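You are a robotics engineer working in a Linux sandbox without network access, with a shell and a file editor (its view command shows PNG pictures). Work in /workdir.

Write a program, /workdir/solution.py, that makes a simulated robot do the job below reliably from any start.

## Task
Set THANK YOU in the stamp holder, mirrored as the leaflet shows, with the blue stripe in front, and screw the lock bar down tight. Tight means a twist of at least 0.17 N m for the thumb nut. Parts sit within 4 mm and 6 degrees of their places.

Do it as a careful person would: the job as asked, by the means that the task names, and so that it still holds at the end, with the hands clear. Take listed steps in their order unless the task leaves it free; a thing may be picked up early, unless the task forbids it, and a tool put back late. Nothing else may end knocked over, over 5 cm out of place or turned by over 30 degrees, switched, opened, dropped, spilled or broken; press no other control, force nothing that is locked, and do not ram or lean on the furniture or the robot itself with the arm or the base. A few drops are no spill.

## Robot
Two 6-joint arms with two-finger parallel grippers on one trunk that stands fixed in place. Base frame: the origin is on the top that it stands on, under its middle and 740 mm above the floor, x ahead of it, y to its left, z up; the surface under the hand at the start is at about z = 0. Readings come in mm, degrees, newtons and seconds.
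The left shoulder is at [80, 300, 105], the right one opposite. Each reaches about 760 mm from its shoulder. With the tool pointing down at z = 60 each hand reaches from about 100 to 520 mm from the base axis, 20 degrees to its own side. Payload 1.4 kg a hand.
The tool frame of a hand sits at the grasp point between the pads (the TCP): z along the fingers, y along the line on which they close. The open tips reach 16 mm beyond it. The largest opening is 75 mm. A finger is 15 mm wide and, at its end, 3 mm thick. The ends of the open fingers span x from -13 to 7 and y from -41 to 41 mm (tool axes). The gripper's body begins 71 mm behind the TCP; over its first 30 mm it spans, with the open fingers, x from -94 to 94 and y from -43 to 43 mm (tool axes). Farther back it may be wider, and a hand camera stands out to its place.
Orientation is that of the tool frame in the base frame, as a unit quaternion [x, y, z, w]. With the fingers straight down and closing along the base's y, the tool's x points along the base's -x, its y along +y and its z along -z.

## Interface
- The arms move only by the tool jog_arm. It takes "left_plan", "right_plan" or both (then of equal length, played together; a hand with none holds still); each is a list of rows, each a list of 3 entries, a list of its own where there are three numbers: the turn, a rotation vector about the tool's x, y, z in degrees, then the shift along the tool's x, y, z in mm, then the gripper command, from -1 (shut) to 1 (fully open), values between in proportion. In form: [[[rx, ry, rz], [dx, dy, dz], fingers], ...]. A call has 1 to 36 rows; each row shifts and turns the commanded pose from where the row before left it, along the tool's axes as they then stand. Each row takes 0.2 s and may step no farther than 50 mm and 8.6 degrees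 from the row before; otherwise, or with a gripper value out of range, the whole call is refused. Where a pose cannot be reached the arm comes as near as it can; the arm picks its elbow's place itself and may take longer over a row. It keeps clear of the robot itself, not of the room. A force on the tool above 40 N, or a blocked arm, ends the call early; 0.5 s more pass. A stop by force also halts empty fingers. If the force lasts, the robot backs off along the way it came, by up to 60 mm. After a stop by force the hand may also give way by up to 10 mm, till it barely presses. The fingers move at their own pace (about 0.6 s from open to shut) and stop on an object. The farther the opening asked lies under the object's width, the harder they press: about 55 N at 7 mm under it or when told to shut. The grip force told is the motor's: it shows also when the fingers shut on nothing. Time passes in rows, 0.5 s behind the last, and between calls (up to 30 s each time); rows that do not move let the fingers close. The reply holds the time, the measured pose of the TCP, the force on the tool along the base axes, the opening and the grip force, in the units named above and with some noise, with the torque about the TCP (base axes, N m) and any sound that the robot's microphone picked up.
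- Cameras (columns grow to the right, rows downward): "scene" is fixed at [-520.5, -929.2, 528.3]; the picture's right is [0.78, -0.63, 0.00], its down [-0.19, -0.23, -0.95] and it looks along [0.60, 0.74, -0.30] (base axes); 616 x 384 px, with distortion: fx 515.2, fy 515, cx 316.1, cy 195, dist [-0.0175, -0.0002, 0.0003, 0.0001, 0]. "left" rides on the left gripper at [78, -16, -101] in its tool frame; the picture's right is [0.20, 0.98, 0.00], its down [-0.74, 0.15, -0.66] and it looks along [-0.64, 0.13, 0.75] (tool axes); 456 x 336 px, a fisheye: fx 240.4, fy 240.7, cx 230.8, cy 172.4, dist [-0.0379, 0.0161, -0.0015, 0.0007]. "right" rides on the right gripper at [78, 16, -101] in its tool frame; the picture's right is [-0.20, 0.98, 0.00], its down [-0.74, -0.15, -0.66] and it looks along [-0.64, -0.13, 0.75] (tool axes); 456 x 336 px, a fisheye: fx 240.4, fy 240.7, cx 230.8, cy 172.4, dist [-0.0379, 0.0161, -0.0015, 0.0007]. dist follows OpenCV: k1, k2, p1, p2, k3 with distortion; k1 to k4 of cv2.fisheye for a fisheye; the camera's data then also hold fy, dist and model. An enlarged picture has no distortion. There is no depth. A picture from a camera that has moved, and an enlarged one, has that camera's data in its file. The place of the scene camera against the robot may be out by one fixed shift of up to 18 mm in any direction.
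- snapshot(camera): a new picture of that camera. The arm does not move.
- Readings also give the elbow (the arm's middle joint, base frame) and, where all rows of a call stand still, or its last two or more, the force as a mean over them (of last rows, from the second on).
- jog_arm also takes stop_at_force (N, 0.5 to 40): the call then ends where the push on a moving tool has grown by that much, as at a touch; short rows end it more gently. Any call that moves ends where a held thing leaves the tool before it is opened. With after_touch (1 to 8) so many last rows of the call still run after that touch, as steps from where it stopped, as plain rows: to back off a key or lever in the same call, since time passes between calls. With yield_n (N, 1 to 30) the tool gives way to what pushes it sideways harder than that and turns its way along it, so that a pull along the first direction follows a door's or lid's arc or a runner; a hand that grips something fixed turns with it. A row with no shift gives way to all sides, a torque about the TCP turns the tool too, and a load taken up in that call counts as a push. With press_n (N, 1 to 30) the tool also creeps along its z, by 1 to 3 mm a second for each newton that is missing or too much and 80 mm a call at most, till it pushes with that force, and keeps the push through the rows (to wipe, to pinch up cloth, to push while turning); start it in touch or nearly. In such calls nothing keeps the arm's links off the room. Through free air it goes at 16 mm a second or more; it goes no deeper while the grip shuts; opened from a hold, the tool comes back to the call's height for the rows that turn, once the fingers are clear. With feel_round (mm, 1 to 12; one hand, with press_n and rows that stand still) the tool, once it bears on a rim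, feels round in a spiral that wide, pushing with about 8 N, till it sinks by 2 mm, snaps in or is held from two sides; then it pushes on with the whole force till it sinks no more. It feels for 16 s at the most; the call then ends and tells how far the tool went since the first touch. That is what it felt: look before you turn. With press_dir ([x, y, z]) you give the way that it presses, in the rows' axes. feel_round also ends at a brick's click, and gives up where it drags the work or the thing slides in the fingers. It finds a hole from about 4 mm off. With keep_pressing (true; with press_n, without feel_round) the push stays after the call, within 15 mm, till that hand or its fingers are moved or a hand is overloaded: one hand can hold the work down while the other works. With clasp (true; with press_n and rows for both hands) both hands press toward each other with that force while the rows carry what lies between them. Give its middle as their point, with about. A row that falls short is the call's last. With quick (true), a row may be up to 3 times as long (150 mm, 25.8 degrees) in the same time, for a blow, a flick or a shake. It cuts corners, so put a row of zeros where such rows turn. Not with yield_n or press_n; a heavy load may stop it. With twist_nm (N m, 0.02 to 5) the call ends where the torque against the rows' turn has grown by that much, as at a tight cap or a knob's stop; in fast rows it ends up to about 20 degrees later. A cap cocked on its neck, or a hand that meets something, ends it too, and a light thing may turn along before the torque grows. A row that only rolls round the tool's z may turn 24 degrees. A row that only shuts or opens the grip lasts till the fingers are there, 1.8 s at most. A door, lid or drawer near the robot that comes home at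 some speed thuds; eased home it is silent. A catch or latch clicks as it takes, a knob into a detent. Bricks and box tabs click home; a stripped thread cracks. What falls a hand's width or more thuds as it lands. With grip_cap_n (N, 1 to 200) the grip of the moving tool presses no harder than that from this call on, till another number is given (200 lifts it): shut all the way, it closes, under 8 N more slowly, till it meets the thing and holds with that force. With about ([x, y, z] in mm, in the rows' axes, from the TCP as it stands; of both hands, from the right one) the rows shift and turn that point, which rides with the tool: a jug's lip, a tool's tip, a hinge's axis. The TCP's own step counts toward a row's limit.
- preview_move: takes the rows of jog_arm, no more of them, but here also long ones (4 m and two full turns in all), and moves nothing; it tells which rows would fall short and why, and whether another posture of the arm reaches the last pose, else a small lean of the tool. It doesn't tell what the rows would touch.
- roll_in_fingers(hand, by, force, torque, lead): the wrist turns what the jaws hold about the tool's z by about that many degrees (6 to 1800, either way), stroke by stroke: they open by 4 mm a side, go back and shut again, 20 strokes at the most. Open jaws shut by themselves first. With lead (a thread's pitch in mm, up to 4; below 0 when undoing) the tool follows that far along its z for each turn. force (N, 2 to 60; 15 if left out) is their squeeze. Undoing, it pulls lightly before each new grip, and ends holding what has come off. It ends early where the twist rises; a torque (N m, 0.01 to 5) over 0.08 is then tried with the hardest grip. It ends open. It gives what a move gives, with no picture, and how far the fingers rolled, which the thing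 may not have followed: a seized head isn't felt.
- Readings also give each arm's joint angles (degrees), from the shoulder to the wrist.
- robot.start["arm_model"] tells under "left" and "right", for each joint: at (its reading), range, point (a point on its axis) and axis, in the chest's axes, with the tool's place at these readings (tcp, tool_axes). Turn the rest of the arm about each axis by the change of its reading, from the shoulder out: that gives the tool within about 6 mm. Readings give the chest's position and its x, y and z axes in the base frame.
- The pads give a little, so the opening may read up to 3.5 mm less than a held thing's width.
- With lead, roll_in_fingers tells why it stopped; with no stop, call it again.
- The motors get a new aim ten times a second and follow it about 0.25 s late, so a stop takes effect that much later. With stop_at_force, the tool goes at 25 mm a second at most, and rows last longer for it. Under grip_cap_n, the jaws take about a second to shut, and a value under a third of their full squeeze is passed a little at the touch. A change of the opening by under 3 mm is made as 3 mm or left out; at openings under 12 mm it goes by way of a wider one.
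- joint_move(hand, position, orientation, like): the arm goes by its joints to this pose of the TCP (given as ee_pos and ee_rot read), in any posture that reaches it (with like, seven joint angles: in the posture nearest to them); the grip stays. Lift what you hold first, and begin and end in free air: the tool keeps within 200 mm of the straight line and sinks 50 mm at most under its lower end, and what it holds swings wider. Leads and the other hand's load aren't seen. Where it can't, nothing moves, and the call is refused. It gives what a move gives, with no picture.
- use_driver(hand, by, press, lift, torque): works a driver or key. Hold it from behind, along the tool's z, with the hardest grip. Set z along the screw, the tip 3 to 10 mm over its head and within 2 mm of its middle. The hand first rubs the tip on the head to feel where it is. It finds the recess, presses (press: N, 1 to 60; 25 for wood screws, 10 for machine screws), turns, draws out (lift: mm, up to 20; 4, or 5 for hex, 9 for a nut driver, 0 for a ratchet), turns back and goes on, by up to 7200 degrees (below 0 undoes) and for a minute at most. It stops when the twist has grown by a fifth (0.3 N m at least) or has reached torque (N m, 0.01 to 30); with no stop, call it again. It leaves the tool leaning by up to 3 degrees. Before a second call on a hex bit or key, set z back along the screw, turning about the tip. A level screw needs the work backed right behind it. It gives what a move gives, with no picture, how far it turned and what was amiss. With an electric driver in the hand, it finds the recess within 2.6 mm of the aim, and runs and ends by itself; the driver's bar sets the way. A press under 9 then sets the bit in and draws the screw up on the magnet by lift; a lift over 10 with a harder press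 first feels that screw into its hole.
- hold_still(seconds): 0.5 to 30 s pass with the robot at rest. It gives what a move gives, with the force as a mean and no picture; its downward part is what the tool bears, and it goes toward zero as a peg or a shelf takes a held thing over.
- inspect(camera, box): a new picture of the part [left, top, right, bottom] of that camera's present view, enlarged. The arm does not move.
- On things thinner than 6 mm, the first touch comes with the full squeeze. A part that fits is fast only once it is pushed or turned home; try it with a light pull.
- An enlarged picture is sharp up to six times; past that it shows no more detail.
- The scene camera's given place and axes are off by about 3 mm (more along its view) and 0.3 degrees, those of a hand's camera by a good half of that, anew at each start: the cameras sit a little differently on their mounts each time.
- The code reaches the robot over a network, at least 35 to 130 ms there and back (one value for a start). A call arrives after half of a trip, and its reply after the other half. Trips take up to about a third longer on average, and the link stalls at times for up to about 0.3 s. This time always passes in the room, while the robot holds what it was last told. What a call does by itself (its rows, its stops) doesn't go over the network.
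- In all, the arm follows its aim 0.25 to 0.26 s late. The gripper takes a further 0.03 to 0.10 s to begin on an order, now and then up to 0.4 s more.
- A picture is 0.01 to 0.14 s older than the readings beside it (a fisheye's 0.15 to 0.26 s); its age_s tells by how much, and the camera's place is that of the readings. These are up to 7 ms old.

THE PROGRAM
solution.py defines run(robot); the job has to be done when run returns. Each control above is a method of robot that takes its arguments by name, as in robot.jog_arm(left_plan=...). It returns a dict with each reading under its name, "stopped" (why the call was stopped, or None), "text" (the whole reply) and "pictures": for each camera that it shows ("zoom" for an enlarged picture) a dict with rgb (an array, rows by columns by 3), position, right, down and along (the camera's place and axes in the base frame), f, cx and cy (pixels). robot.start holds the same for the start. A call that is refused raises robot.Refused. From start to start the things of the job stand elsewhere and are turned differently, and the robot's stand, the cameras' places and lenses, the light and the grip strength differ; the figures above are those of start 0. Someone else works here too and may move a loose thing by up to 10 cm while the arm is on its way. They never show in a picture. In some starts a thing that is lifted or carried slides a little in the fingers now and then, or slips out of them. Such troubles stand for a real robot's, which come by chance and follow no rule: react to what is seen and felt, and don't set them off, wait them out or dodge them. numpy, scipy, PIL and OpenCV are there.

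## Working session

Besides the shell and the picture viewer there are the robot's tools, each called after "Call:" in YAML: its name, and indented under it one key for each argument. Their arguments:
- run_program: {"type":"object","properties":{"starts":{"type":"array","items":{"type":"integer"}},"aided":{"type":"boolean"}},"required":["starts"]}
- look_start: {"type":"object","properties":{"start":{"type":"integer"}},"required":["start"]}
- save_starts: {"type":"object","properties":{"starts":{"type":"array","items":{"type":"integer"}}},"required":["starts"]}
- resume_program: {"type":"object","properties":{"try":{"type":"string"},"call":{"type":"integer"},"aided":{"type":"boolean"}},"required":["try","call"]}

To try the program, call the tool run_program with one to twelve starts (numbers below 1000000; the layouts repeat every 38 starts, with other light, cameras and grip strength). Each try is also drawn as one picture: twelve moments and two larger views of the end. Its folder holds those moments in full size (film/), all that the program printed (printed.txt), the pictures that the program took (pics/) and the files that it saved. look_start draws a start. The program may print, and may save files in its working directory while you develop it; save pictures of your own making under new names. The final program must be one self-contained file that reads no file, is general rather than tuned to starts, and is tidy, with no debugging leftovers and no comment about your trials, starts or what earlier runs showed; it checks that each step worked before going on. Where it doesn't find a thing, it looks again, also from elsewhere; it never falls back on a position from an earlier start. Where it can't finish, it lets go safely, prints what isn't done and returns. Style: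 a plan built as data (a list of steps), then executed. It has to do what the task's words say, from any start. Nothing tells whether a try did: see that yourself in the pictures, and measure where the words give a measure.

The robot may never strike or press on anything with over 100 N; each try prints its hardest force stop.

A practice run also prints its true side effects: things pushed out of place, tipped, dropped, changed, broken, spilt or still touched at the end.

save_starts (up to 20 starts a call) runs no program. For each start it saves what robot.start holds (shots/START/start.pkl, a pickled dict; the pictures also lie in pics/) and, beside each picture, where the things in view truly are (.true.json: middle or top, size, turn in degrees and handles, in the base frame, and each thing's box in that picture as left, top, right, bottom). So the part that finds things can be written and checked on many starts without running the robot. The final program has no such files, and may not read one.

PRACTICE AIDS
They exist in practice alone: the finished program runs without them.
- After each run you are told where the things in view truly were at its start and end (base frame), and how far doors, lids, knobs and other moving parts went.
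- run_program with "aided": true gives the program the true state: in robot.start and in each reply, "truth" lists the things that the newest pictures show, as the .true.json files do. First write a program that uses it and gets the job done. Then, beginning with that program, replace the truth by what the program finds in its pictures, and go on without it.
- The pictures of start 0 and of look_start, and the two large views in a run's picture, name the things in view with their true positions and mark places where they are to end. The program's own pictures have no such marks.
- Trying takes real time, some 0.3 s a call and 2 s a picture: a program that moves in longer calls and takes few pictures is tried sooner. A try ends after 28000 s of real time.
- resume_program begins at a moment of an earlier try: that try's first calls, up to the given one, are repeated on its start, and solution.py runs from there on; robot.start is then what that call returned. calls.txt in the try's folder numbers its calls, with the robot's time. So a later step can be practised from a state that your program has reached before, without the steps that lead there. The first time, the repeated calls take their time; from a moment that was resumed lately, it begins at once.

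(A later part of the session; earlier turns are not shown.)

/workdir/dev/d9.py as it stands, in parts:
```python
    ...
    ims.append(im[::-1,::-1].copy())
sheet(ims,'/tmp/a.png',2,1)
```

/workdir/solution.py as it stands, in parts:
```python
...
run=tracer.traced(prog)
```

```bash
cd /workdir; cat dev/parts/85_job.py dev/parts/90_run.py; cat dev/hooks.py dev/tracer.py
```

```text
# ----------------------------------------------------------------- the job

def folded(swing, glance=0):
    """Joint angles of a raised, drawn-in arm; at glance 1 or -1 its camera looks straight down, inward or outward."""
    return np.array([swing, -5, 90 + 7 * abs(glance), 84, 90 - 35 * glance, 90 * glance], float)


PARKED = folded(-35)
SURVEY = [(-35, -1), (0, -1), (35, -1), (65, -1), (35, 1), (0, 1), (-35, 1), (-65, 1)]
STILL = [np.zeros(6)] * 2


class Job:
    """The skills that the plan's steps are made of."""

    def __init__(self, robot):
        self.robot, self.calibration = robot, Calibration()
        self.arms = [Arm(robot, name, self.calibration) for name in SIDES]
        self.table = Table(self.calibration)
        self.eyes, self.planner = Eyes(self.table), Planner(self.table, self.arms)
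        self.arm, self.load, self.surveys = None, None, 0

    @property
    def holder(self):
        return self.calibration.holder

    # Getting about

    def moving_points(self, arm):
        points = hand_points(arm.width)
        return np.vstack([points, apply(self.load.held, body_points(self.load.shape))]) if self.load else points

    def rise(self, arm):
        """Go straight up till the hand and its load are above the parts of the stamp."""
        missing = CLEAR - apply(arm.tool, self.moving_points(arm))[:, 2].min()
        if missing > 0:
            arm.follow([arm.joints_near(shift(z=z) @ arm.tool) for z in np.linspace(0, missing, 5)[1:]], .25)

    def travel(self, arm, goal):
        """Go to these joint angles by the way that keeps best clear of everything."""
        self.use(arm)
        self.rise(arm)
        points = self.moving_points(arm)

        def risk(route):
            ends = route if route[0] is not goal else [arm.q, goal]
            stops = [apply(arm.tool_at(q), points) for a, b in zip(ends, ends[1:]) for q in np.linspace(a, b, 9)]
            return sum(self.table.chart.crowding(p) + max(CLEAR - 8 - p[:, 2].min(), 0) for p in stops)

        routes = [[goal]]
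        for height in (130, 170, 215):
            with contextlib.suppress(Trouble):
                ends = arm.raised(arm.tool, height), arm.raised(arm.tool_at(goal), height)
                routes += [list(ends), [ends[0], folded(ends[0][0]), folded(ends[1][0]), ends[1]]]
        route = min(routes, key=lambda route: risk(route) + .3 * len(route))
        arm.follow(route + [goal])

    def use(self, arm):
        """Only one arm works at a time; the other waits folded."""
        if self.arm not in (arm, None):
            self.travel(self.arm, PARKED)
        self.arm = arm

    # Finding the things

    def unfold(self):
        for arm in self.arms:
            arm.opening = 0
            arm.follow([arm.raised(arm.tool, 170), folded(arm.q[0]), PARKED])

    def survey(self):
        """Look over the whole table from above, from other places each time."""
        self.use(None)
        offset = (0, 17, -12, 8)[self.surveys % 4]
        self.surveys += 1
        views, seen = [], []
        for arm in self.arms:
            arm.opening = 0
            for swing, glance in SURVEY:
                arm.follow([folded(swing + offset, glance)])
                views.append(self.eyes.scan(arm, seen))
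            arm.follow([PARKED])
        if not self.eyes.has_holder:
            raise Trouble("no holder to be seen")
        self.table.loose = []
        for camera, shape, sight in seen:
            self.table.note(shape, standing(camera(), shape, sight), sight.score)
        self.table.chart = Chart(views, [(thing.shape, thing.place) for thing in self.table.loose] + [(HOLDER, self.holder)])

    def calibrate(self):
        """Each arm looks at the holder from three sides, which tells how it differs from its readings."""
        for arm in self.arms:
            x, y = self.holder[:2, 3] - arm_foot(arm.side)[:2]
            if np.hypot(x, y) < 560:
                for roll, z in ((0, 120), (-70, 95), (70, 95)):
                    arm.opening = FULL_OPENING
                    self.travel(arm, arm.joints_near(tool_down(*self.holder[:2, 3], z, np.degrees(np.arctan2(y, x)) + roll)))
                    self.eyes.see_holder(arm, reach=10)

    def locate(self, shape):
        if self.table.likeliest(shape) is None:
            self.survey()
        if self.table.likeliest(shape) is None:
            raise Trouble("it is nowhere to be seen")
        return self.table.likeliest(shape)

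    # Taking and setting down

    def approach(self, thing, move):
        """Go above a thing and look; tells whether it lies as the move expects."""
        arm, shape = move.grasp.arm, thing.shape
        self.use(arm)
        arm.opening = move.grasp.width + 16
        self.travel(arm, arm.joints_near(shift(z=CLEAR - 5) @ move.source @ move.grasp.pose))
        self.table.loose.remove(thing)
        for half in (55, 140):
            found = [other for other in self.eyes.look_over(arm, thing.place[:2, 3], half, shape is BAR) if other.shape is shape]
            for other in found:
                place = min(copies(shape, other.place), key=lambda place: abs(yaw_of(inv(move.source) @ place)))
                if apart(place, move.source) < 15 and abs(yaw_of(inv(move.source) @ place)) < 16:
                    self.table.forget(place, but=other)
                    move.source = place if shape is not NUT else flat(*place[:2, 3], yaw_of(move.source))
                    return True
        return False

    def take(self, shape, move):
        arm, grasp = move.grasp.arm, move.grasp
        gap = clearance(apply(move.source @ grasp.pose, hand_points(grasp.width + 8)), self.table.obstacles(move.source))
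        arm.opening = grasp.width + 8 + 2 * np.clip((gap - 2) / 2, 0, 3)
        arm.slide(shift(z=APPROACH) @ move.source @ grasp.pose, speed=.4)
        place = self.eyes.measure(arm, shape, move.source)
        if place is None:
            raise Trouble("it is not there any more")
        place = flat(*place[:2, 3], yaw_of(move.source if shape is NUT else place))
        tool = place @ grasp.pose
        arm.ease(shift(z=APPROACH - 4) @ tool, shift(z=APPROACH - 5) @ tool, tool, step=4)
        if abs(arm.tool[2, 3] - tool[2, 3]) < 6:
            arm.settle(place, inv(grasp.pose), np.array([3, 3, 3, 1.5, 1.5, 1.5]), 2)
        if abs(arm.miss(place, inv(grasp.pose))[3:]).max() > 4:
            raise Trouble("the fingers did not get round it")
        arm.grip(0, grip_cap_n=200)
        if not -4 < arm.width - grasp.width < 1.5:
            raise Trouble("the grip missed it")
        held = inv(arm.tool) @ place
        held[1, 3] -= apply(held, (0, 0, shape.grip_height))[1]
        self.table.forget(place)
        self.load = Load(arm, shape, held)

    def let_go(self, gap):
        """Open the fingers by this much on each side, and lift the hand."""
        arm = self.arm
        arm.grip(arm.width + 1 + 2 * gap)
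        self.load = None
        self.rise(arm)

    def set_down(self, place):
        load, arm = self.load, self.arm
        self.travel(arm, arm.joints_near(shift(z=CLEAR) @ place @ inv(load.held)))
        load.look()
        self.eyes.look_over(arm, place[:2, 3], 70)
        if not self.planner.is_free(load.shape, place, self.table.obstacles()):
            raise Trouble("its place on the table is taken")
        arm.follow([arm.joints_near(shift(z=z) @ place @ inv(load.held)) for z in (45, 30, 15)], .3)
        arm.ease(shift(z=-2) @ place @ inv(load.held), step=4)
        if load.place[2, 3] > 4:
            raise Trouble("it did not reach the table")
        self.table.note(load.shape, flat(*load.place[:2, 3], yaw_of(load.place)), 10)
        self.let_go(5)

    def fetch(self, shape, goals, rise, offset=0.0):
        """Get a thing into a hand so that it can go to one of the goals in the holder; gives that goal."""
        for _ in range(7):
            thing = self.locate(shape)
            move = self.planner.next_move(thing, [self.holder @ goal for goal in goals], rise, offset)
            goal = inv(self.holder) @ move.target
            try:
                if not self.approach(thing, move):
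                    continue
                self.take(shape, move)
            except Trouble:
                self.planner.failed.append((move.grasp.arm, move.source @ move.grasp.pose))
                raise
            if move.last:
                return goal
            self.set_down(move.target)
        raise Trouble("it cannot be got hold of")

    # Fitting the parts

    def carrying(self, goal):
        """The pose of the tool that has the load at this place in the holder."""
        return self.holder @ goal @ inv(self.load.held)

    def height(self):
        return self.load.place[2, 3]

    def aim(self):
        """Look at the load and at the holder under it."""
        load = self.load
        load.look()
        slid = to_vector(inv(load.taken) @ load.held)
        if norm(slid[:3]) > 14 or norm(slid[3:] + np.cross(np.radians(slid[:3]), (0, 0, load.shape.grip_height))) > 6:
            raise Trouble("it has shifted in the fingers")
        self.eyes.see_holder(load.arm, [box(load.shape.low, load.shape.high, load.place)])

    def check_block(self, arm, shape, place):
        """Where a block stands in its pocket, or None if it is not properly in."""
        view = arm.zoom(bounds(shape, self.holder @ place, 12))
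        covers = in_camera(view, self.table.fitted_boxes() + self.table.holder_boxes())
        sight = fit_shape(view, shape, inv(view.camera()) @ self.holder @ place, 4, (2, 2, 3, 3, 2, 3), covers, starts=4)
        seen = inv(self.holder) @ standing(view.camera(), shape, sight, FLOOR)
        off = to_vector(inv(place) @ seen)
        if read_glyph(view, sight.pose)[0] > .7 and abs(off[3]) < 3.2 and abs(off[4]) < 2.2 and abs(off[2]) < 4.5:
            return flat(seen[0, 3], place[1, 3], 0, FLOOR)
        return None

    def set_block(self, name, row, x):
        """Stand a block in a pocket: down beside its neighbour onto the rib, out to the wall, then down and home."""
        shape, middle = BLOCKS[name], row * (POCKET_INNER + POCKET_OUTER) / 2
        beside = [thing.place[0, 3] for thing in self.table.fitted if thing.place[1, 3] * row > 0]
        neighbour = min(beside, key=lambda other: abs(other - x), default=x + 50)
        away = np.sign(x - neighbour)
        high = neighbour + away * max(abs(x - neighbour), 24)
        low = np.clip(high, -LAST_LANE, LAST_LANE)
        high = high if beside else low
        self.fetch(shape, [shift(x, middle, FLOOR)], 38, 2 * away)
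        arm = self.arm

        def at(along, outward, z):
            return self.carrying(shift(along, middle + row * outward, z))

        self.travel(arm, arm.joints_near(at(high, -2.5, CLEAR)))
        for _ in range(4):
            self.aim()
            arm.ease(at(high, -2.5, 51), step=4, fading=3)
            self.aim()
            arm.ease(at(high, -2.5, 48), at(high, -2.5, 27), fading=2)
            if self.height() < 33:
                arm.ease(at(low, -2.5, 26), at(low, -2.5, 25), at(low, -2.5, 16), at(low, 2, 15.5), at(low, 2, 9),
                         at(x + 1.5, 1.5, 9))
                if self.height() < FLOOR + 3:
                    break
            arm.ease(at(low, -1, 30), at(high, -1, 51), step=4, fading=2)
        else:
            raise Trouble("it does not go in")
        place = shift((inv(self.holder) @ self.load.place)[0, 3], middle, FLOOR)
        self.let_go(6.5)
        self.eyes.see_holder(arm, [box(shape.low, shape.high, self.holder @ place)])
        place = self.check_block(arm, shape, place)
        if place is None:
            raise Trouble("it does not sit in its pocket")
        self.table.fitted.append(Thing(shape, place))

    def thread_on(self, goal, tolerance):
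        """Bring the hole or holes of the load over the studs, and feel them onto them."""
        arm = self.arm

        def over(height):
            return shift(z=STUD_TOP + height - goal[2, 3]) @ goal

        self.travel(arm, arm.joints_near(self.carrying(over(CLEAR - STUD_TOP))))
        self.aim()
        for _ in range(7):
            arm.ease(self.carrying(over(7)), step=4, fading=4)
            self.aim()
            arm.ease(self.carrying(over(2)))
            arm.settle(self.holder @ over(2), self.load.held, tolerance, 3)
            with contextlib.suppress(Interrupted):
                arm.jog(STILL, press_n=8, feel_round=4, press_dir=(-arm.tool[2, :3]).tolist())
            arm.aim = None
            if self.height() < STUD_TOP - 3:
                arm.ease(self.carrying(over(-7)), fading=4)
                if self.height() < STUD_TOP - 3:
                    return
            arm.ease(shift(z=STUD_TOP + 6 - self.height()) @ arm.tool, step=3, fading=1)
        raise Trouble("it does not go on")

    def height_of(self, arm, shape, place):
        """At what height a thing on the studs has its foot."""
        view = arm.zoom(bounds(shape, self.holder @ place, 12))
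        covers = in_camera(view, self.table.fitted_boxes())
        guess = inv(view.camera()) @ self.holder @ place
        sight = fit_shape(view, shape, guess, 8, (2, 2, 2, 2, 2, 8), covers, starts=4)
        return (view.camera() @ sight.pose)[2, 3] if sight.score > .3 else None

    def set_bar(self):
        goal = self.fetch(BAR, [shift(z=STUD_TOP - 6)], 14)
        self.thread_on(goal, np.array([2, 1, .35, .7, .7, 1.2]))
        self.let_go(2)
        self.height_of(self.arm, BAR, shift(z=RIB_TOP))
        self.table.fitted.append(Thing(BAR, shift(z=RIB_TOP)))

    def set_nut(self, x):
        goal = self.fetch(NUT, [flat(x, 0, yaw, THREAD_TOP) for yaw in (0, -25, 25)], 14)
        self.thread_on(goal, np.array([2, 2, 8, .7, .7, 1.2]))
        self.let_go(5)
        self.height_of(self.arm, NUT, shift(x, 0, THREAD_TOP))
        self.table.fitted.append(Thing(NUT, shift(x, 0, THREAD_TOP)))

    # Screwing down

    def round_stud(self, nut, yaw, lift=0.0):
        """The pose of the tool that has the pads round a nut; yaw counts from the holder's rib."""
        return self.holder @ nut.place @ tool_down(0, 0, NUT.grip_height + lift, yaw) @ PAD

    def best_stroke(self, nut):
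        """The arm, and the turns at which it begins and ends a stroke, with the fingers clear of the blocks."""
        best = (-np.inf,)
        for arm in self.arms:
            x, y = (self.holder @ nut.place)[:2, 3] - arm_foot(arm.side)[:2]
            yaws = np.degrees(np.arctan2(y, x)) - yaw_of(self.holder) + np.arange(115, -116, -5)
            efforts = np.array([self.planner.effort(arm, self.round_stud(nut, yaw), 12, 34, []) for yaw in yaws])
            aslant = np.maximum(abs(wrap(yaws, 180)) - 25, 0)
            for i, j in itertools.combinations(range(len(yaws)), 2):
                worth = yaws[i] - yaws[j] - 1.5 * (aslant[i] + aslant[j]) - 10 * efforts[i:j + 1].max()
                best = max(best, (worth, arm, yaws[i], yaws[j]), key=lambda option: option[0])
        if best[0] < 0:
            raise Trouble("the nut is out of reach")
        return best[1:]

    def twist(self, arm, nut, start, end, step):
        """Turn the hand clockwise round the stud; gives the torque that it then bears."""
        yaws = np.linspace(start, end, int((start - end) / step) + 2)
        arm.drag([arm.joints_for(self.round_stud(nut, yaw, (yaw - start) / 360 * PITCH)) for yaw in yaws[1:]])
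        return arm.reply[arm.name + "_ft_torque"][2]

    def regrip(self, arm, nut, yaw, force, look):
        arm.opening = 2 * NUT.radius + 8
        if arm is not self.arm or apart(arm.tool, self.round_stud(nut, yaw)) > 12:
            self.travel(arm, arm.joints_near(self.round_stud(nut, yaw, 30)))
        else:
            arm.grip(arm.opening)
            arm.follow([arm.joints_near(shift(z=15) @ arm.tool)], .4)
            now = yaw + wrap(yaw_of(inv(self.round_stud(nut, yaw) @ tool_down(0, 0, 0, 0)) @ arm.tool @ tool_down(0, 0, 0, 0)) + 90) - 90
            arm.follow([arm.joints_near(self.round_stud(nut, turn, 15)) for turn in np.linspace(now, yaw, 8)], 1)
        if look:
            self.eyes.see_holder(arm)
        arm.ease(self.round_stud(nut, yaw, 11), self.round_stud(nut, yaw, 10), self.round_stud(nut, yaw), step=4, fading=5)
        if abs(arm.miss(self.round_stud(nut, yaw))[3:]).max() > 4:
            raise Trouble("the fingers did not get round the nut")
        arm.grip(0, grip_cap_n=force)
        if not -4 < arm.width - 2 * NUT.radius < 1.5:
            raise Trouble("the grip missed the nut")

    def tighten(self, x):
        """Run a nut down with a light grip, which slips when it seats; then pull it tight with a hard one."""
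        nut = next(thing for thing in self.table.fitted if thing.shape is NUT and thing.place[0, 3] == x)
        arm, start, end = self.best_stroke(nut)
        for stroke in range(int(9 * 360 / (start - end))):
            self.regrip(arm, nut, start, 28, stroke % 3 == 0)
            self.twist(arm, nut, start, end, 8)
            nut.place[2, 3] = max(nut.place[2, 3] - (start - end) / 360 * PITCH, RIB_TOP + BAR.high[2])
            if abs(arm.lead[5]) > 2.0 and nut.place[2, 3] < THREAD_TOP - 3:
                break
        self.regrip(arm, nut, start, 200, True)
        for yaw in np.arange(start, start - 40, -4):
            if self.twist(arm, nut, yaw, yaw - 4, 1) > .42:
                break
        arm.grip(2 * NUT.radius + 8)
        self.rise(arm)

    def finish(self):
        self.use(None)

    def recover(self):
        """Get the working hand free and clear, setting down what it holds."""
        arm = self.arm
        if arm is None:
            return
        arm.read(self.robot.hold_still(seconds=.5))
        if self.load and not self.load.is_there():
            self.load = None
        if self.load:
            self.set_down(self.planner.spot_for(self.load))
        elif arm.opening == 0:
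            self.let_go(4)
        self.rise(arm)
# ---------------------------------------------------------------- the plan

BACK, FRONT = 1, -1
PLAN = [
    ("raise the arms", Job.unfold),
    ("find the parts", Job.survey),
    ("measure the arms against the holder", Job.calibrate),
    ("set T", Job.set_block, "T", BACK, 41.1),
    ("set H", Job.set_block, "H", BACK, 21.1),
    ("set A", Job.set_block, "A", BACK, 1.1),
    ("set N", Job.set_block, "N", BACK, -18.9),
    ("set K", Job.set_block, "K", BACK, -38.9),
    ("set Y", Job.set_block, "Y", FRONT, 16.0),
    ("set O", Job.set_block, "O", FRONT, -4.0),
    ("set U", Job.set_block, "U", FRONT, -24.0),
    ("set the right heart", Job.set_block, "heart", FRONT, 41.1),
    ("set the left heart", Job.set_block, "heart", FRONT, -38.9),
    ("put the lock bar on", Job.set_bar),
    ("put the right nut on", Job.set_nut, STUD_X),
    ("put the left nut on", Job.set_nut, -STUD_X),
    ("tighten the right nut", Job.tighten, STUD_X),
    ("tighten the left nut", Job.tighten, -STUD_X),
    ("take the hands away", Job.finish),
]
ATTEMPTS = 4


def carry_out(job, title, skill, *arguments):
    """Try a step till it works; tells whether it did."""
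    for _ in range(ATTEMPTS):
        try:
            skill(job, *arguments)
            return True
        except (Trouble, job.robot.Refused) as trouble:
            print(f"{title}: {trouble}")
        for _ in range(ATTEMPTS):
            with contextlib.suppress(Trouble, job.robot.Refused):
                job.recover()
                break
    return False


def run(robot):
    job = Job(robot)
    for done, step in enumerate(PLAN):
        if not carry_out(job, *step):
            print("Not done:", "; ".join(title for title, *_ in PLAN[done:-1]))
            carry_out(job, *PLAN[-1])
            return
    print("THANK YOU is set and the lock bar is tight.")
import numpy as np, functools
def install(P,R):
    J={}
    def wrap(cls,name,before=None,after=None):
        f=getattr(cls,name)
        def g(*a,**k):
            if before: before(*a,**k)
            r=f(*a,**k)
            if after: after(r,*a,**k)
            return r
        setattr(cls,name,g)
    say=lambda *a:print('%4d %4.0f'%(R.n,R.clock),*a)
    xyy=lambda p:'(%.0f %.0f %.0f)'%(p[0,3],p[1,3],P.yaw_of(p))
    wrap(P.Job,'__init__',None,lambda r,j,*a:J.update(j=j))
    co=P.carry_out
    def carry_out(job,title,*a):
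        say('=====',title); return co(job,title,*a)
    P.carry_out=carry_out
    def tr(name):
        H=[t for t in R.truth if 'holder' in t['name']]
        if not H: return ''
        H=P.flat(*H[0]['centre'][:2],H[0]['yaw'])@P.shift(y=3.5); o=[]
        for t in R.truth:
            n=t['name'].replace('letter ','').replace(' block','').replace('lock ','').replace('thumb ','')
            p=P.inv(H)@P.flat(*t['centre'][:2],t['yaw'],t['centre'][2])
            if n.lower()==name.lower() and abs(p[0,3])<100 and abs(p[1,3])<60: o.append('%s[%.0f %.0f %.0f y%.0f t%.0f]'%(n,*p[:3,3],P.yaw_of(p),t['tilt']))
        return 'TRUE '+' '.join(o)
    J['tr']=tr
    def surveyed(r,j): say('holder',xyy(j.holder),' '.join('%s%s%.1f'%(t.shape.name,xyy(t.place),t.weight) for t in j.table.loose),'pics',R.pics)
    wrap(P.Job,'survey',None,surveyed)
    def planned(m,pl,thing,*a):
        g=m.grasp; t=g.pose@P.tool_down(0,0,0,0)
        say('move',thing.shape.name,g.arm.name,'turn %.0f lean %.0f'%(P.yaw_of(t),P.tilt_of(t)*np.sign(np.cos(np.radians(P.yaw_of(t)))*g.pose[0,2]+np.sin(np.radians(P.yaw_of(t)))*g.pose[1,2]+1e-9)),xyy(m.source),'->',xyy(m.target),'effort %.1f'%m.effort,'last' if m.last else 'DETOUR')
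    wrap(P.Planner,'next_move',None,planned)
    wrap(P.Job,'approach',None,lambda r,j,t,m:r or say('NOT THERE',t.shape.name))
    wrap(P.Job,'take',None,lambda r,j,s,m:say(' took w%.1f'%j.arm.width,P.to_vector(m.grasp.pose@j.load.held)))
    fs=P.fit_shape
    def fit_shape(view,shape,guess,*a,**k):
        s=fs(view,shape,guess,*a,**k); J['fit']=(s,P.to_vector(P.inv(guess)@s.pose)); return s
    P.fit_shape=fit_shape
    last=lambda:'%.2f %.2f s%.1f %s'%(J['fit'][0].score,J['fit'][0].shown,J['fit'][0].surprise,J['fit'][1])
    wrap(P.Load,'look',None,lambda r,l:say('  load',last(),P.to_vector(P.inv(l.taken)@l.held)))
    wrap(P.Eyes,'see_holder',None,lambda r,*a,**k:say('  holder',last()))
    wrap(P.Eyes,'find_holder',None,lambda r,e,a,*b:r and say('  find_holder',a.name,last(),xyy(e.calibration.holder)))
    wrap(P.Eyes,'measure',None,lambda r,*a,**k:say('  measure',last()))
    def eased(r,arm,*a,**k):
        j=J['j']
        if j.load: say('  at',P.to_vector(P.inv(j.holder)@j.load.place) if P.apart(j.holder,j.load.place)<100 else j.load.place[:3,3])
    wrap(P.Arm,'ease',None,eased)
    wrap(P.Job,'check_block',None,lambda r,j,a,s,p:say(' check',last(),'OK %.1f'%r[0,3] if r is not None else 'BAD',tr(s.name)))
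    wrap(P.Job,'height_of',None,lambda r,j,a,s,p:say(' height',last(),r,tr(s.name)))
    wrap(P.Job,'best_stroke',None,lambda r,*a:say(' stroke',r[0].name,r[1:]))
    wrap(P.Job,'twist',None,lambda r,j,a,n,*b:say('  twist tz %.2f lead %.2f grip %.0f z %.1f'%(r,a.lead[5],a.reply[a.name+'_grasp_force'],n.place[2,3]),tr('nut')))
    wrap(P.Job,'recover',lambda j:say('RECOVER'))
    def jogged(r,arm,rows,**k):
        if 'feel_round' in k: eased(r,arm)
    wrap(P.Arm,'jog',None,jogged)
    return J
"""dev wrapper: runs prog.run with a trace in out.txt, a picture-free log.pkl"""
import sys,pickle,re,time,contextlib,traceback,functools,resource
import numpy as np, cv2
cv2.setNumThreads(1)
np.set_printoptions(precision=1,suppress=True,linewidth=200)
class Log:
    def __init__(s,robot):
        s.r=robot; s.start=robot.start; s.Refused=robot.Refused; s.log=[]; s.n=0; s.clock=0; s.pics=0; s.truth=[]; s.f=open('log.pkl','wb'); s.add('start',{},robot.start)
    def add(s,n,k,r):
        r=dict(r)
        if r.get('pictures'): r['pictures']={c:dict(p,rgb=cv2.imencode('.jpg',p['rgb'],[1,97,cv2.IMWRITE_JPEG_SAMPLING_FACTOR,cv2.IMWRITE_JPEG_SAMPLING_FACTOR_444])[1]) for c,p in r['pictures'].items()}
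        pickle.dump((n,k,r,None),s.f); s.f.flush()
    def __getattr__(s,n):
        def f(**k):
            try: r=getattr(s.r,n)(**k)
            except s.Refused as e: print('   REFUSED',n,e); raise
            s.n+=1; s.add(n,k,r); s.clock=r.get('clock',s.clock)
            if n in('snapshot','inspect'): s.pics+=1; s.truth=r.get('truth') or []
            else:
                odd=[l for l in r['text'].split('\n') if l.strip() and not re.match(r'(clock|left_|right_|chest|left joints allow|right joints allow)',l) and not re.match(r'(done|ran|moved)\b[^;:]*$',l)]
                if odd: print('   #%d %s:'%(s.n,n),' | '.join(odd)[:300])
            return r
        return f
def traced(P,script=None):
    def run(robot):
        out=sys.stdout
        with open('out.txt','w',buffering=1) as f, contextlib.redirect_stdout(f):
            R=Log(robot); import hooks; hooks.install(P,R)
            try: (script or P.run)(R)
            except Exception: traceback.print_exc(file=f); print('CRASH',file=out)
            print('END clock %.0f calls %d pics %d cpu %.0f mem %d'%(R.clock,R.n,R.pics,time.process_time(),resource.getrusage(0).ru_maxrss//1000))
        print(open('out.txt').read().strip().split('\n')[-2][:100])
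    return run
```

Call:
run_program:
  starts: [9,21]
  aided: true

```text
start 9: the program ran to its end; ended at 469 s after 437 calls; force stops 0; side effects: none; picture: runs/027_start9/film.png
truly, at the start (base frame, mm): stamp holder middle [261.0, 19.0, 21.0], turned -97.0 degrees; letter t block middle [416.0, -83.0, 17.0], turned -168.0 degrees; letter h block middle [111.0, 135.0, 17.0], turned -26.0 degrees; letter a block middle [225.0, -119.0, 17.0], turned 112.0 degrees; letter n block middle [408.0, 246.0, 17.0], turned -119.0 degrees; letter k block middle [338.0, 182.0, 17.0], turned 64.0 degrees; heart block middle [292.0, 154.0, 17.0], turned -97.0 degrees; letter y block middle [404.0, -142.0, 17.0], turned -178.0 degrees; letter o block middle [43.0, -104.0, 17.0], turned 117.0 degrees; letter u block middle [254.0, 196.0, 17.0], turned 127.0 degrees; heart block middle [109.0, 51.0, 17.0], turned -7.0 degrees; lock bar middle [391.0, 30.0, 6.0], turned 57.0 degrees; thumb nut middle [356.0, -221.0, 7.0], turned 26.0 degrees; thumb nut middle [123.0, -119.0, 7.0], turned -177.0 degrees; lantern post middle [385.0, -333.0, 80.0], turned 90.0 degrees; letter v block middle [275.0, 315.0, 17.0], turned -89.0 degrees
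truly, at the end (base frame, mm): stamp holder middle [261.0, 19.0, 21.0], turned -97.0 degrees; letter t block middle [460.0, -67.0, 10.0], turned -131.0 degrees; letter h block middle [111.0, 135.0, 17.0], turned -26.0 degrees; letter a block middle [225.0, -119.0, 17.0], turned 112.0 degrees; letter n block middle [408.0, 246.0, 17.0], turned -119.0 degrees; letter k block middle [338.0, 182.0, 17.0], turned 64.0 degrees; heart block middle [292.0, 154.0, 17.0], turned -97.0 degrees; letter y block middle [404.0, -142.0, 17.0], turned -178.0 degrees; letter o block middle [43.0, -104.0, 17.0], turned 117.0 degrees; letter u block middle [254.0, 196.0, 17.0], turned 127.0 degrees; heart block middle [109.0, 51.0, 17.0], turned -7.0 degrees; lock bar middle [391.0, 30.0, 6.0], turned 57.0 degrees; thumb nut middle [356.0, -221.0, 7.0], turned 26.0 degrees; thumb nut middle [123.0, -119.0, 7.0], turned -177.0 degrees; doily panel middle [235.0, -437.0, 59.0], turned 0.0 degrees; doily panel middle [235.0, -475.0, 59.0], turned 0.0 degrees
truly, parts that move: pink mailer right lid wing turns from 90 (shut) to 0 (open) degrees: 0 at the start, 0 to 0 on the way, 0 at the end
 437  469 ===== take the hands away

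start 21: the program ran to its end; ended at 198 s after 138 calls; force stops 0; side effects: none; picture: runs/027_start21/film.png
truly, at the start (base frame, mm): stamp holder middle [286.0, -40.0, 21.0], turned -90.0 degrees; letter t block middle [431.0, 91.0, 17.0], turned -140.0 degrees; letter h block middle [171.0, -64.0, 17.0], turned -17.0 degrees; letter a block middle [324.0, 99.0, 17.0], turned 23.0 degrees; letter n block middle [360.0, -9.0, 17.0], turned 179.0 degrees; letter k block middle [55.0, 154.0, 17.0], turned -73.0 degrees; heart block middle [173.0, -137.0, 17.0], turned 44.0 degrees; letter y block middle [102.0, -41.0, 17.0], turned -139.0 degrees; letter o block middle [177.0, 80.0, 17.0], turned 22.0 degrees; letter u block middle [184.0, -201.0, 17.0], turned -99.0 degrees; heart block middle [178.0, 8.0, 17.0], turned 0.0 degrees; lock bar middle [429.0, -76.0, 6.0], turned -70.0 degrees; thumb nut middle [248.0, 102.0, 7.0], turned 164.0 degrees; thumb nut middle [127.0, -126.0, 7.0], turned -83.0 degrees; lantern post middle [385.0, -433.0, 80.0], turned 90.0 degrees; letter e block middle [275.0, -295.0, 17.0], turned -87.0 degrees
truly, at the end (base frame, mm): stamp holder middle [287.0, -40.0, 21.0], turned -90.0 degrees; letter t block middle [312.0, -81.0, 29.0], turned -90.0 degrees; letter h block middle [171.0, -64.0, 17.0], turned -17.0 degrees; letter a block middle [324.0, 99.0, 17.0], turned 23.0 degrees; letter n block middle [360.0, -9.0, 17.0], turned 179.0 degrees; letter k block middle [55.0, 154.0, 17.0], turned -73.0 degrees; heart block middle [173.0, -137.0, 17.0], turned 44.0 degrees; letter y block middle [102.0, -41.0, 17.0], turned -139.0 degrees; letter o block middle [177.0, 80.0, 17.0], turned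 22.0 degrees; letter u block middle [184.0, -201.0, 17.0], turned -99.0 degrees; heart block middle [178.0, 8.0, 17.0], turned 0.0 degrees; lock bar middle [429.0, -76.0, 6.0], turned -70.0 degrees; thumb nut middle [248.0, 102.0, 7.0], turned 164.0 degrees; thumb nut middle [127.0, -126.0, 7.0], turned -83.0 degrees; letter e block middle [275.0, -295.0, 17.0], turned -87.0 degrees; pink mailer right lid wing middle [242.0, 535.0, 2.0], turned to 0.0 degrees (shut 90.0, open 0.0)
truly, parts that move: pink mailer right lid wing turns from 90 (shut) to 0 (open) degrees: 0 at the start, 0 to 0 on the way, 0 at the end; pink mailer right back ear turns from 90 (shut) to 0 (open) degrees: 0 at the start, 0 to 0 on the way, 0 at the end
CRASH
KeyError: 'yaw'
```

```bash
cd /workdir; cat runs/027_start9/out.txt | cut -c1-220; echo; cat runs/027_start21/out.txt | cut -c1-220
```

```text
   0    0 ===== raise the arms
   5   10 ===== find the parts
  30   36   find_holder left 0.60 0.85 s1.9 [ 4.8 -3.2 -0.7 -1.3 -0.4 12.2] (248 18 -96)
  40   42   find_holder left 0.58 1.00 s3.3 [-0.9 -0.1 -1.  -2.3  0.5  3.7] (250 18 -97)
  49   48   find_holder left 0.56 1.00 s2.6 [-0.2  0.4 -0.1 -1.6 -1.1  1.2] (249 18 -97)
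  89   90   find_holder right 0.71 0.67 s3.7 [-5.6 -2.3 -0.2  9.6 -0.6 -7.3] (264 19 -96)
  94   94   find_holder right 0.56 1.00 s3.2 [-0.5  0.7 -0.5  4.2  5.4  7.3] (266 20 -96)
 112  110 ===== measure the arms against the holder
 114  116   holder 0.54 0.97 s2.8 [0.6 0.1 0.2 5.7 0.7 2.7]
 116  120   holder 0.55 0.94 s2.4 [0.3 0.2 0.1 1.3 0.5 1.5]
 118  126   holder 0.56 0.97 s2.1 [ 0.1 -0.2  0.1 -1.1 -0.9  0.6]
 122  136   holder 0.63 0.99 s4.1 [-1.1 -0.   0.4  7.   3.3 -4.2]
 124  140   holder 0.67 0.94 s2.2 [-0.2  0.3  0.2 -0.6  1.3 -0.4]
 126  146   holder 0.52 0.95 s3.0 [-0.8 -0.3  0.1  2.6 -1.1  0.5]
 126  146 ===== set T
 126  146 move T right turn 180 lean 30 (421 -80 -167) -> (283 -27 -96) effort 2.8 last
 131  155   measure 0.59 1.00 s1.7 [-0.3  0.5  0.4 -1.1 -1.  -1.2]
 133  163  took w23.2 [ 0.3 -0.2 -0.1  0.9  0.1 -1.4]
   #134 jog_arm: stopped in row 11 (right hand): the held thing left the tool; the commanded pose is now the measured one
set T: stopped in row 11 (right hand): the held thing left the tool; the commanded pose is now the measured one
 134  166 RECOVER
 170  206   find_holder left 0.50 0.96 s4.2 [ 0.3  0.8  0.  -2.6 -0.2  2.9] (266 17 -96)
 179  211   find_holder left 0.57 1.00 s2.2 [-0.1  0.5 -0.3 -1.2 -0.9  0.1] (266 17 -96)
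 221  256   find_holder right 0.56 0.96 s2.1 [-0.  -0.3 -0.8  0.8  0.6  0.7] (266 17 -96)
 237  271 holder (266 17 -96) A(276 314 92)0.6 nut(126 -124 0)1.1 N(409 248 62)2.4 K(339 183 64)1.8 V(275 316 -89)3.1 heart(293 155 -96)1.8 U(255 196 127)3.1 bar(393 29 57)3.1 H(110 133 155)1.9 heart(110 48 -7)2.6 O(44 -
set T: it is nowhere to be seen
 237  271 RECOVER
 259  296   find_holder left 0.53 0.91 s2.4 [ 0.2  0.5 -0.1 -1.2 -0.2  1.5] (266 17 -96)
 269  303   find_holder left 0.58 1.00 s2.3 [ 0.   0.4 -0.1 -1.5 -0.5  1.5] (266 17 -96)
 277  308   find_holder left 0.60 1.00 s3.4 [-0.   0.5 -0.4  6.2 -1.   0.6] (266 17 -96)
 312  347   find_holder right 0.61 0.92 s1.2 [ 0.3 -0.2 -0.7  1.4  0.9  0.8] (266 17 -96)
 336  368 holder (266 17 -96) N(409 248 61)2.4 K(338 183 64)1.1 heart(292 155 -97)1.2 U(254 196 127)2.5 V(275 316 -89)1.8 bar(392 29 57)2.5 H(110 133 155)2.0 heart(109 48 -7)2.6 O(43 -108 118)1.9 A(228 -120 112)1.3 L(213
set T: it is nowhere to be seen
 336  368 RECOVER
 359  395   find_holder left 0.58 0.77 s3.0 [ 1.2 -0.6  0.1 -2.6 -0.2  0.5] (266 17 -96)
 368  402   find_holder left 0.58 1.00 s3.0 [-0.1  0.5  0.  -2.3 -0.3  1.7] (266 17 -96)
 377  408   find_holder left 0.58 1.00 s1.9 [-0.2  0.3 -0.4  0.  -0.8  0.3] (266 17 -96)
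 414  448   find_holder right 0.67 0.62 s1.6 [ 0.5 -0.2 -0.1  8.8  1.6 -0.7] (266 17 -96)
 418  452   find_holder right 0.53 1.00 s2.2 [-0.2 -0.1 -0.3  3.   1.9  1.6] (266 17 -96)
 437  469 holder (266 17 -96) A(275 314 91)0.6 V(275 313 -88)1.2 H(110 133 155)1.2 heart(292 154 -97)1.2 K(339 182 63)1.7 N(409 247 62)3.1 U(254 195 127)1.2 nut(126 -122 0)1.7 bar(393 30 57)3.1 heart(109 50 -7)2.6 O(43 -
set T: it is nowhere to be seen
 437  469 RECOVER
Not done: set T; set H; set A; set N; set K; set Y; set O; set U; set the right heart; set the left heart; put the lock bar on; put the right nut on; put the left nut on; tighten the right nut; tighten the left nut
 437  469 ===== take the hands away
END clock 469 calls 437 pics 318 cpu 110 mem 268

   0    0 ===== raise the arms
   4    8 ===== find the parts
  29   36   find_holder left 0.63 0.97 s2.1 [-2.5 -0.2  0.5 -2.3 -1.5  0.6] (297 -42 -91)
  39   42   find_holder left 0.59 1.00 s3.8 [ 0.2  0.6 -0.6 -2.6 -0.4  3.1] (301 -41 -90)
  80   86   find_holder right 0.60 0.69 s1.6 [ 1.4  2.3  1.3  6.  -0.3  8.5] (296 -42 -90)
 101  106 ===== measure the arms against the holder
 103  112   holder 0.66 0.99 s2.4 [-0.1 -0.1 -0.3 -4.2 -3.8 -1. ]
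 106  117   holder 0.57 0.95 s2.9 [-1.   0.3 -0.3  0.6 -2.1 -0.4]
 108  123   holder 0.69 0.95 s1.4 [ 0.3  0.1  0.  -1.   0.6 -0. ]
 111  133   holder 0.59 0.98 s2.1 [-0.3 -1.   0.   6.9 -1.5 -0.4]
 113  137   holder 0.63 0.97 s1.0 [ 0.1 -0.2  0.  -0.5  0.1  0.4]
 115  143   holder 0.45 0.94 s2.2 [-0.4 -0.7  0.   1.8  0.3 -0.3]
 115  143 ===== set T
 115  143 move T right turn 180 lean 30 (442 93 -140) -> (318 -83 -90) effort 15.9 last
 120  153   measure 0.58 1.00 s1.2 [-0.2  0.3  0.2 -0.1  0.1 -1.1]
 124  169  took w23.1 [ 0.1  0.1 -0.1 -0.1  0.   0.1]
 127  176   load 0.63 0.73 s0.0 [ 0.1  0.1  0.9 -0.9  0.3  0.5] [ 0.   0.1  0.3 -0.6  0.2  0.6]
 128  176   holder 0.49 0.79 s2.1 [-0.1 -0.   0.1 -0.2 -1.4  1.2]
 129  179   at [-0.2 -0.1 -0.1 39.4 18.5 54.4]
 130  179   load 0.63 0.73 s0.0 [ 0.   0.1  0.6 -0.2 -0.  -0.1] [ 0.1  0.1  0.5 -0.3  0.4  0.7]
 131  179   holder 0.49 0.78 s0.9 [-0.1  0.  -0.1 -0.1 -0.3  0.1]
 132  186   at [-0.4 -0.2 -0.  39.  17.3 27.7]
 134  195   at [-0.   0.4 -0.  40.  23.  12.1]
 137  198   holder 0.50 0.90 s1.4 [ 0.   0.1 -0.  -0.4 -0.5  0.8]
Traceback (most recent call last):
  File "/workdir/dev/tracer.py", line 29, in run
    try: (script or P.run)(R)
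         ~~~~~~~~~~~~~~~~~^^^
  File "/workdir/dev/prog.py", line 1835, in run
    if not carry_out(job, *step):
           ~~~~~~~~~^^^^^^^^^^^^
  File "/workdir/dev/hooks.py", line 17, in carry_out
    say('=====',title); return co(job,title,*a)
                               ~~^^^^^^^^^^^^^^
  File "/workdir/dev/prog.py", line 1821, in carry_out
    skill(job, *arguments)
    ~~~~~^^^^^^^^^^^^^^^^^
  File "/workdir/dev/prog.py", line 1659, in set_block
    place = self.check_block(arm, shape, place)
  File "/workdir/dev/hooks.py", line 9, in g
    if after: after(r,*a,**k)
              ~~~~~^^^^^^^^^^
  File "/workdir/dev/hooks.py", line 50, in <lambda>
    wrap(P.Job,'check_block',None,lambda r,j,a,s,p:say(' check',last(),'OK %.1f'%r[0,3] if r is not None else 'BAD',tr(s.name)))
                                                                                                                    ~~^^^^^^^^
  File "/workdir/dev/hooks.py", line 25, in tr
    p=P.inv(H)@P.flat(*t['centre'][:2],t['yaw'],t['centre'][2])
                                       ~^^^^^^^
KeyError: 'yaw'
END clock 198 calls 138 pics 87 cpu 27 mem 258
```

```bash
cd /workdir; sed -i "s/        for t in R.truth:/        for t in R.truth:\n            if 'yaw' not in t or 'centre' not in t: continue/" dev/hooks.py; cat > dev/lg.py <<'E'
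import pickle,cv2,numpy as np,glob
def load(run):
    if not run.startswith('/'): run=glob.glob('/workdir/runs/'+run+'*')[0]
    out=[]
    with open(run+'/log.pkl','rb') as f:
        while True:
            try: out.append(pickle.load(f))
            except Exception: break
    return out
def pic(r,cam=None):
    p=r['pictures']; c=cam or list(p)[0]
    return dict(p[c],rgb=cv2.imdecode(p[c]['rgb'],1))
E
cat > dev/pics.py <<'E'
"""pics.py RUN COLS i j-k ... -> /tmp/a.png"""
import sys; sys.path.insert(0,'/workdir/dev')
from lg import *
L=load(sys.argv[1]); cols=int(sys.argv[2]); idx=[]
for a in sys.argv[3:]:
    idx+=list(range(int(a.split('-')[0]),int(a.split('-')[1])+1)) if '-' in a else [int(a)]
ims=[]
for i in idx:
    if i<len(L) and L[i][2].get('pictures'):
        im=pic(L[i][2])['rgb'][...,::-1]; c=np.zeros((456,456,3),np.uint8); im=im[:456,:456]; c[:im.shape[0],:im.shape[1]]=im
        cv2.putText(c,str(i),(5,20),0,.7,(0,0,255),2); ims.append(c)
while len(ims)%cols: ims.append(ims[0]*0)
cv2.imwrite('/tmp/a.png',np.vstack([np.hstack(ims[i:i+cols]) for i in range(0,len(ims),cols)]))
E
python - <<'E'
import sys; sys.path.insert(0,'/workdir/dev')
from lg import *
L=load('027_start9')
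for i in (133,134,135):
    n,k,r,_=L[i]; print(i,n,len(k.get('right_plan',[])),r['clock'],r['right_ee_pos'],r['right_gripper_width']); 
print(L[134][2]['text'][:600]); print(np.array([a+b for a,b,c in L[134][1]['right_plan']])[:12])
E
ls runs/027_start9/film
```

```text
133 jog_arm 2 163.1 [416.1, -93.1, 23.4] 23.2
134 jog_arm 11 165.8 [415.0, -94.4, 81.9] 0.0
135 hold_still 0 166.9 [415.2, -94.9, 81.8] 0.0
clock: 165.8
left_ee_pos: [254.3, 438.9, 205.8]
left_ee_rot: [-0.305, 0.947, 0.034, 0.093]
left_force: [0.0, 0.5, -0.4]
left_ft_torque: [0.01, 0.02, 0.02]
left_gripper_width: 74.5
left_grasp_force: 0.2
left_joint angles: [-35.3, -5.2, 0.0, 90.0, 83.8, 90.5, 0.3]
left_elbow: [57.1, 298.0, 367.9]
right_ee_pos: [415.0, -94.4, 81.9]
right_ee_rot: [-0.09, 0.975, 0.031, 0.202]
right_force: [0.9, -0.4, -0.3]
right_ft_torque: [-0.02, 0.0, -0.02]
right_gripper_width: 0.0
right_grasp_force: 42.0
right_joint angles: [30.8, 19.0, 0.0, 92.7, 45.6, 96.6, 18.8]
right_elbow: [150.7, -246.0, 355.0]
right joint
[[ -0.4  -1.    0.6 -11.5  -0.8 -15.8]
 [ -0.   -0.   -0.   -3.2   0.1  -7.2]
 [ -0.   -0.   -0.   -3.3   0.1  -7. ]
 [ -0.   -0.   -0.   -3.    0.1  -7.2]
 [ -0.   -0.   -0.   -3.2   0.1  -7.1]
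 [ -0.   -0.   -0.   -3.1   0.1  -7.1]
 [ -0.   -0.   -0.   -3.2   0.1  -7.1]
 [ -0.   -0.   -0.   -3.    0.   -7.2]
 [ -0.   -0.   -0.   -0.    0.    0. ]
 [ -0.   -0.   -0.   -0.    0.    0. ]
 [  0.1   0.8  -0.5   5.7   2.6   8.4]]
00_0s.png
01_25s.png
02_48s.png
03_74s.png
04_95s.png
05_130s.png
06_162s.png
07_211s.png
08_255s.png
09_318s.png
10_376s.png
11_469s.png
```

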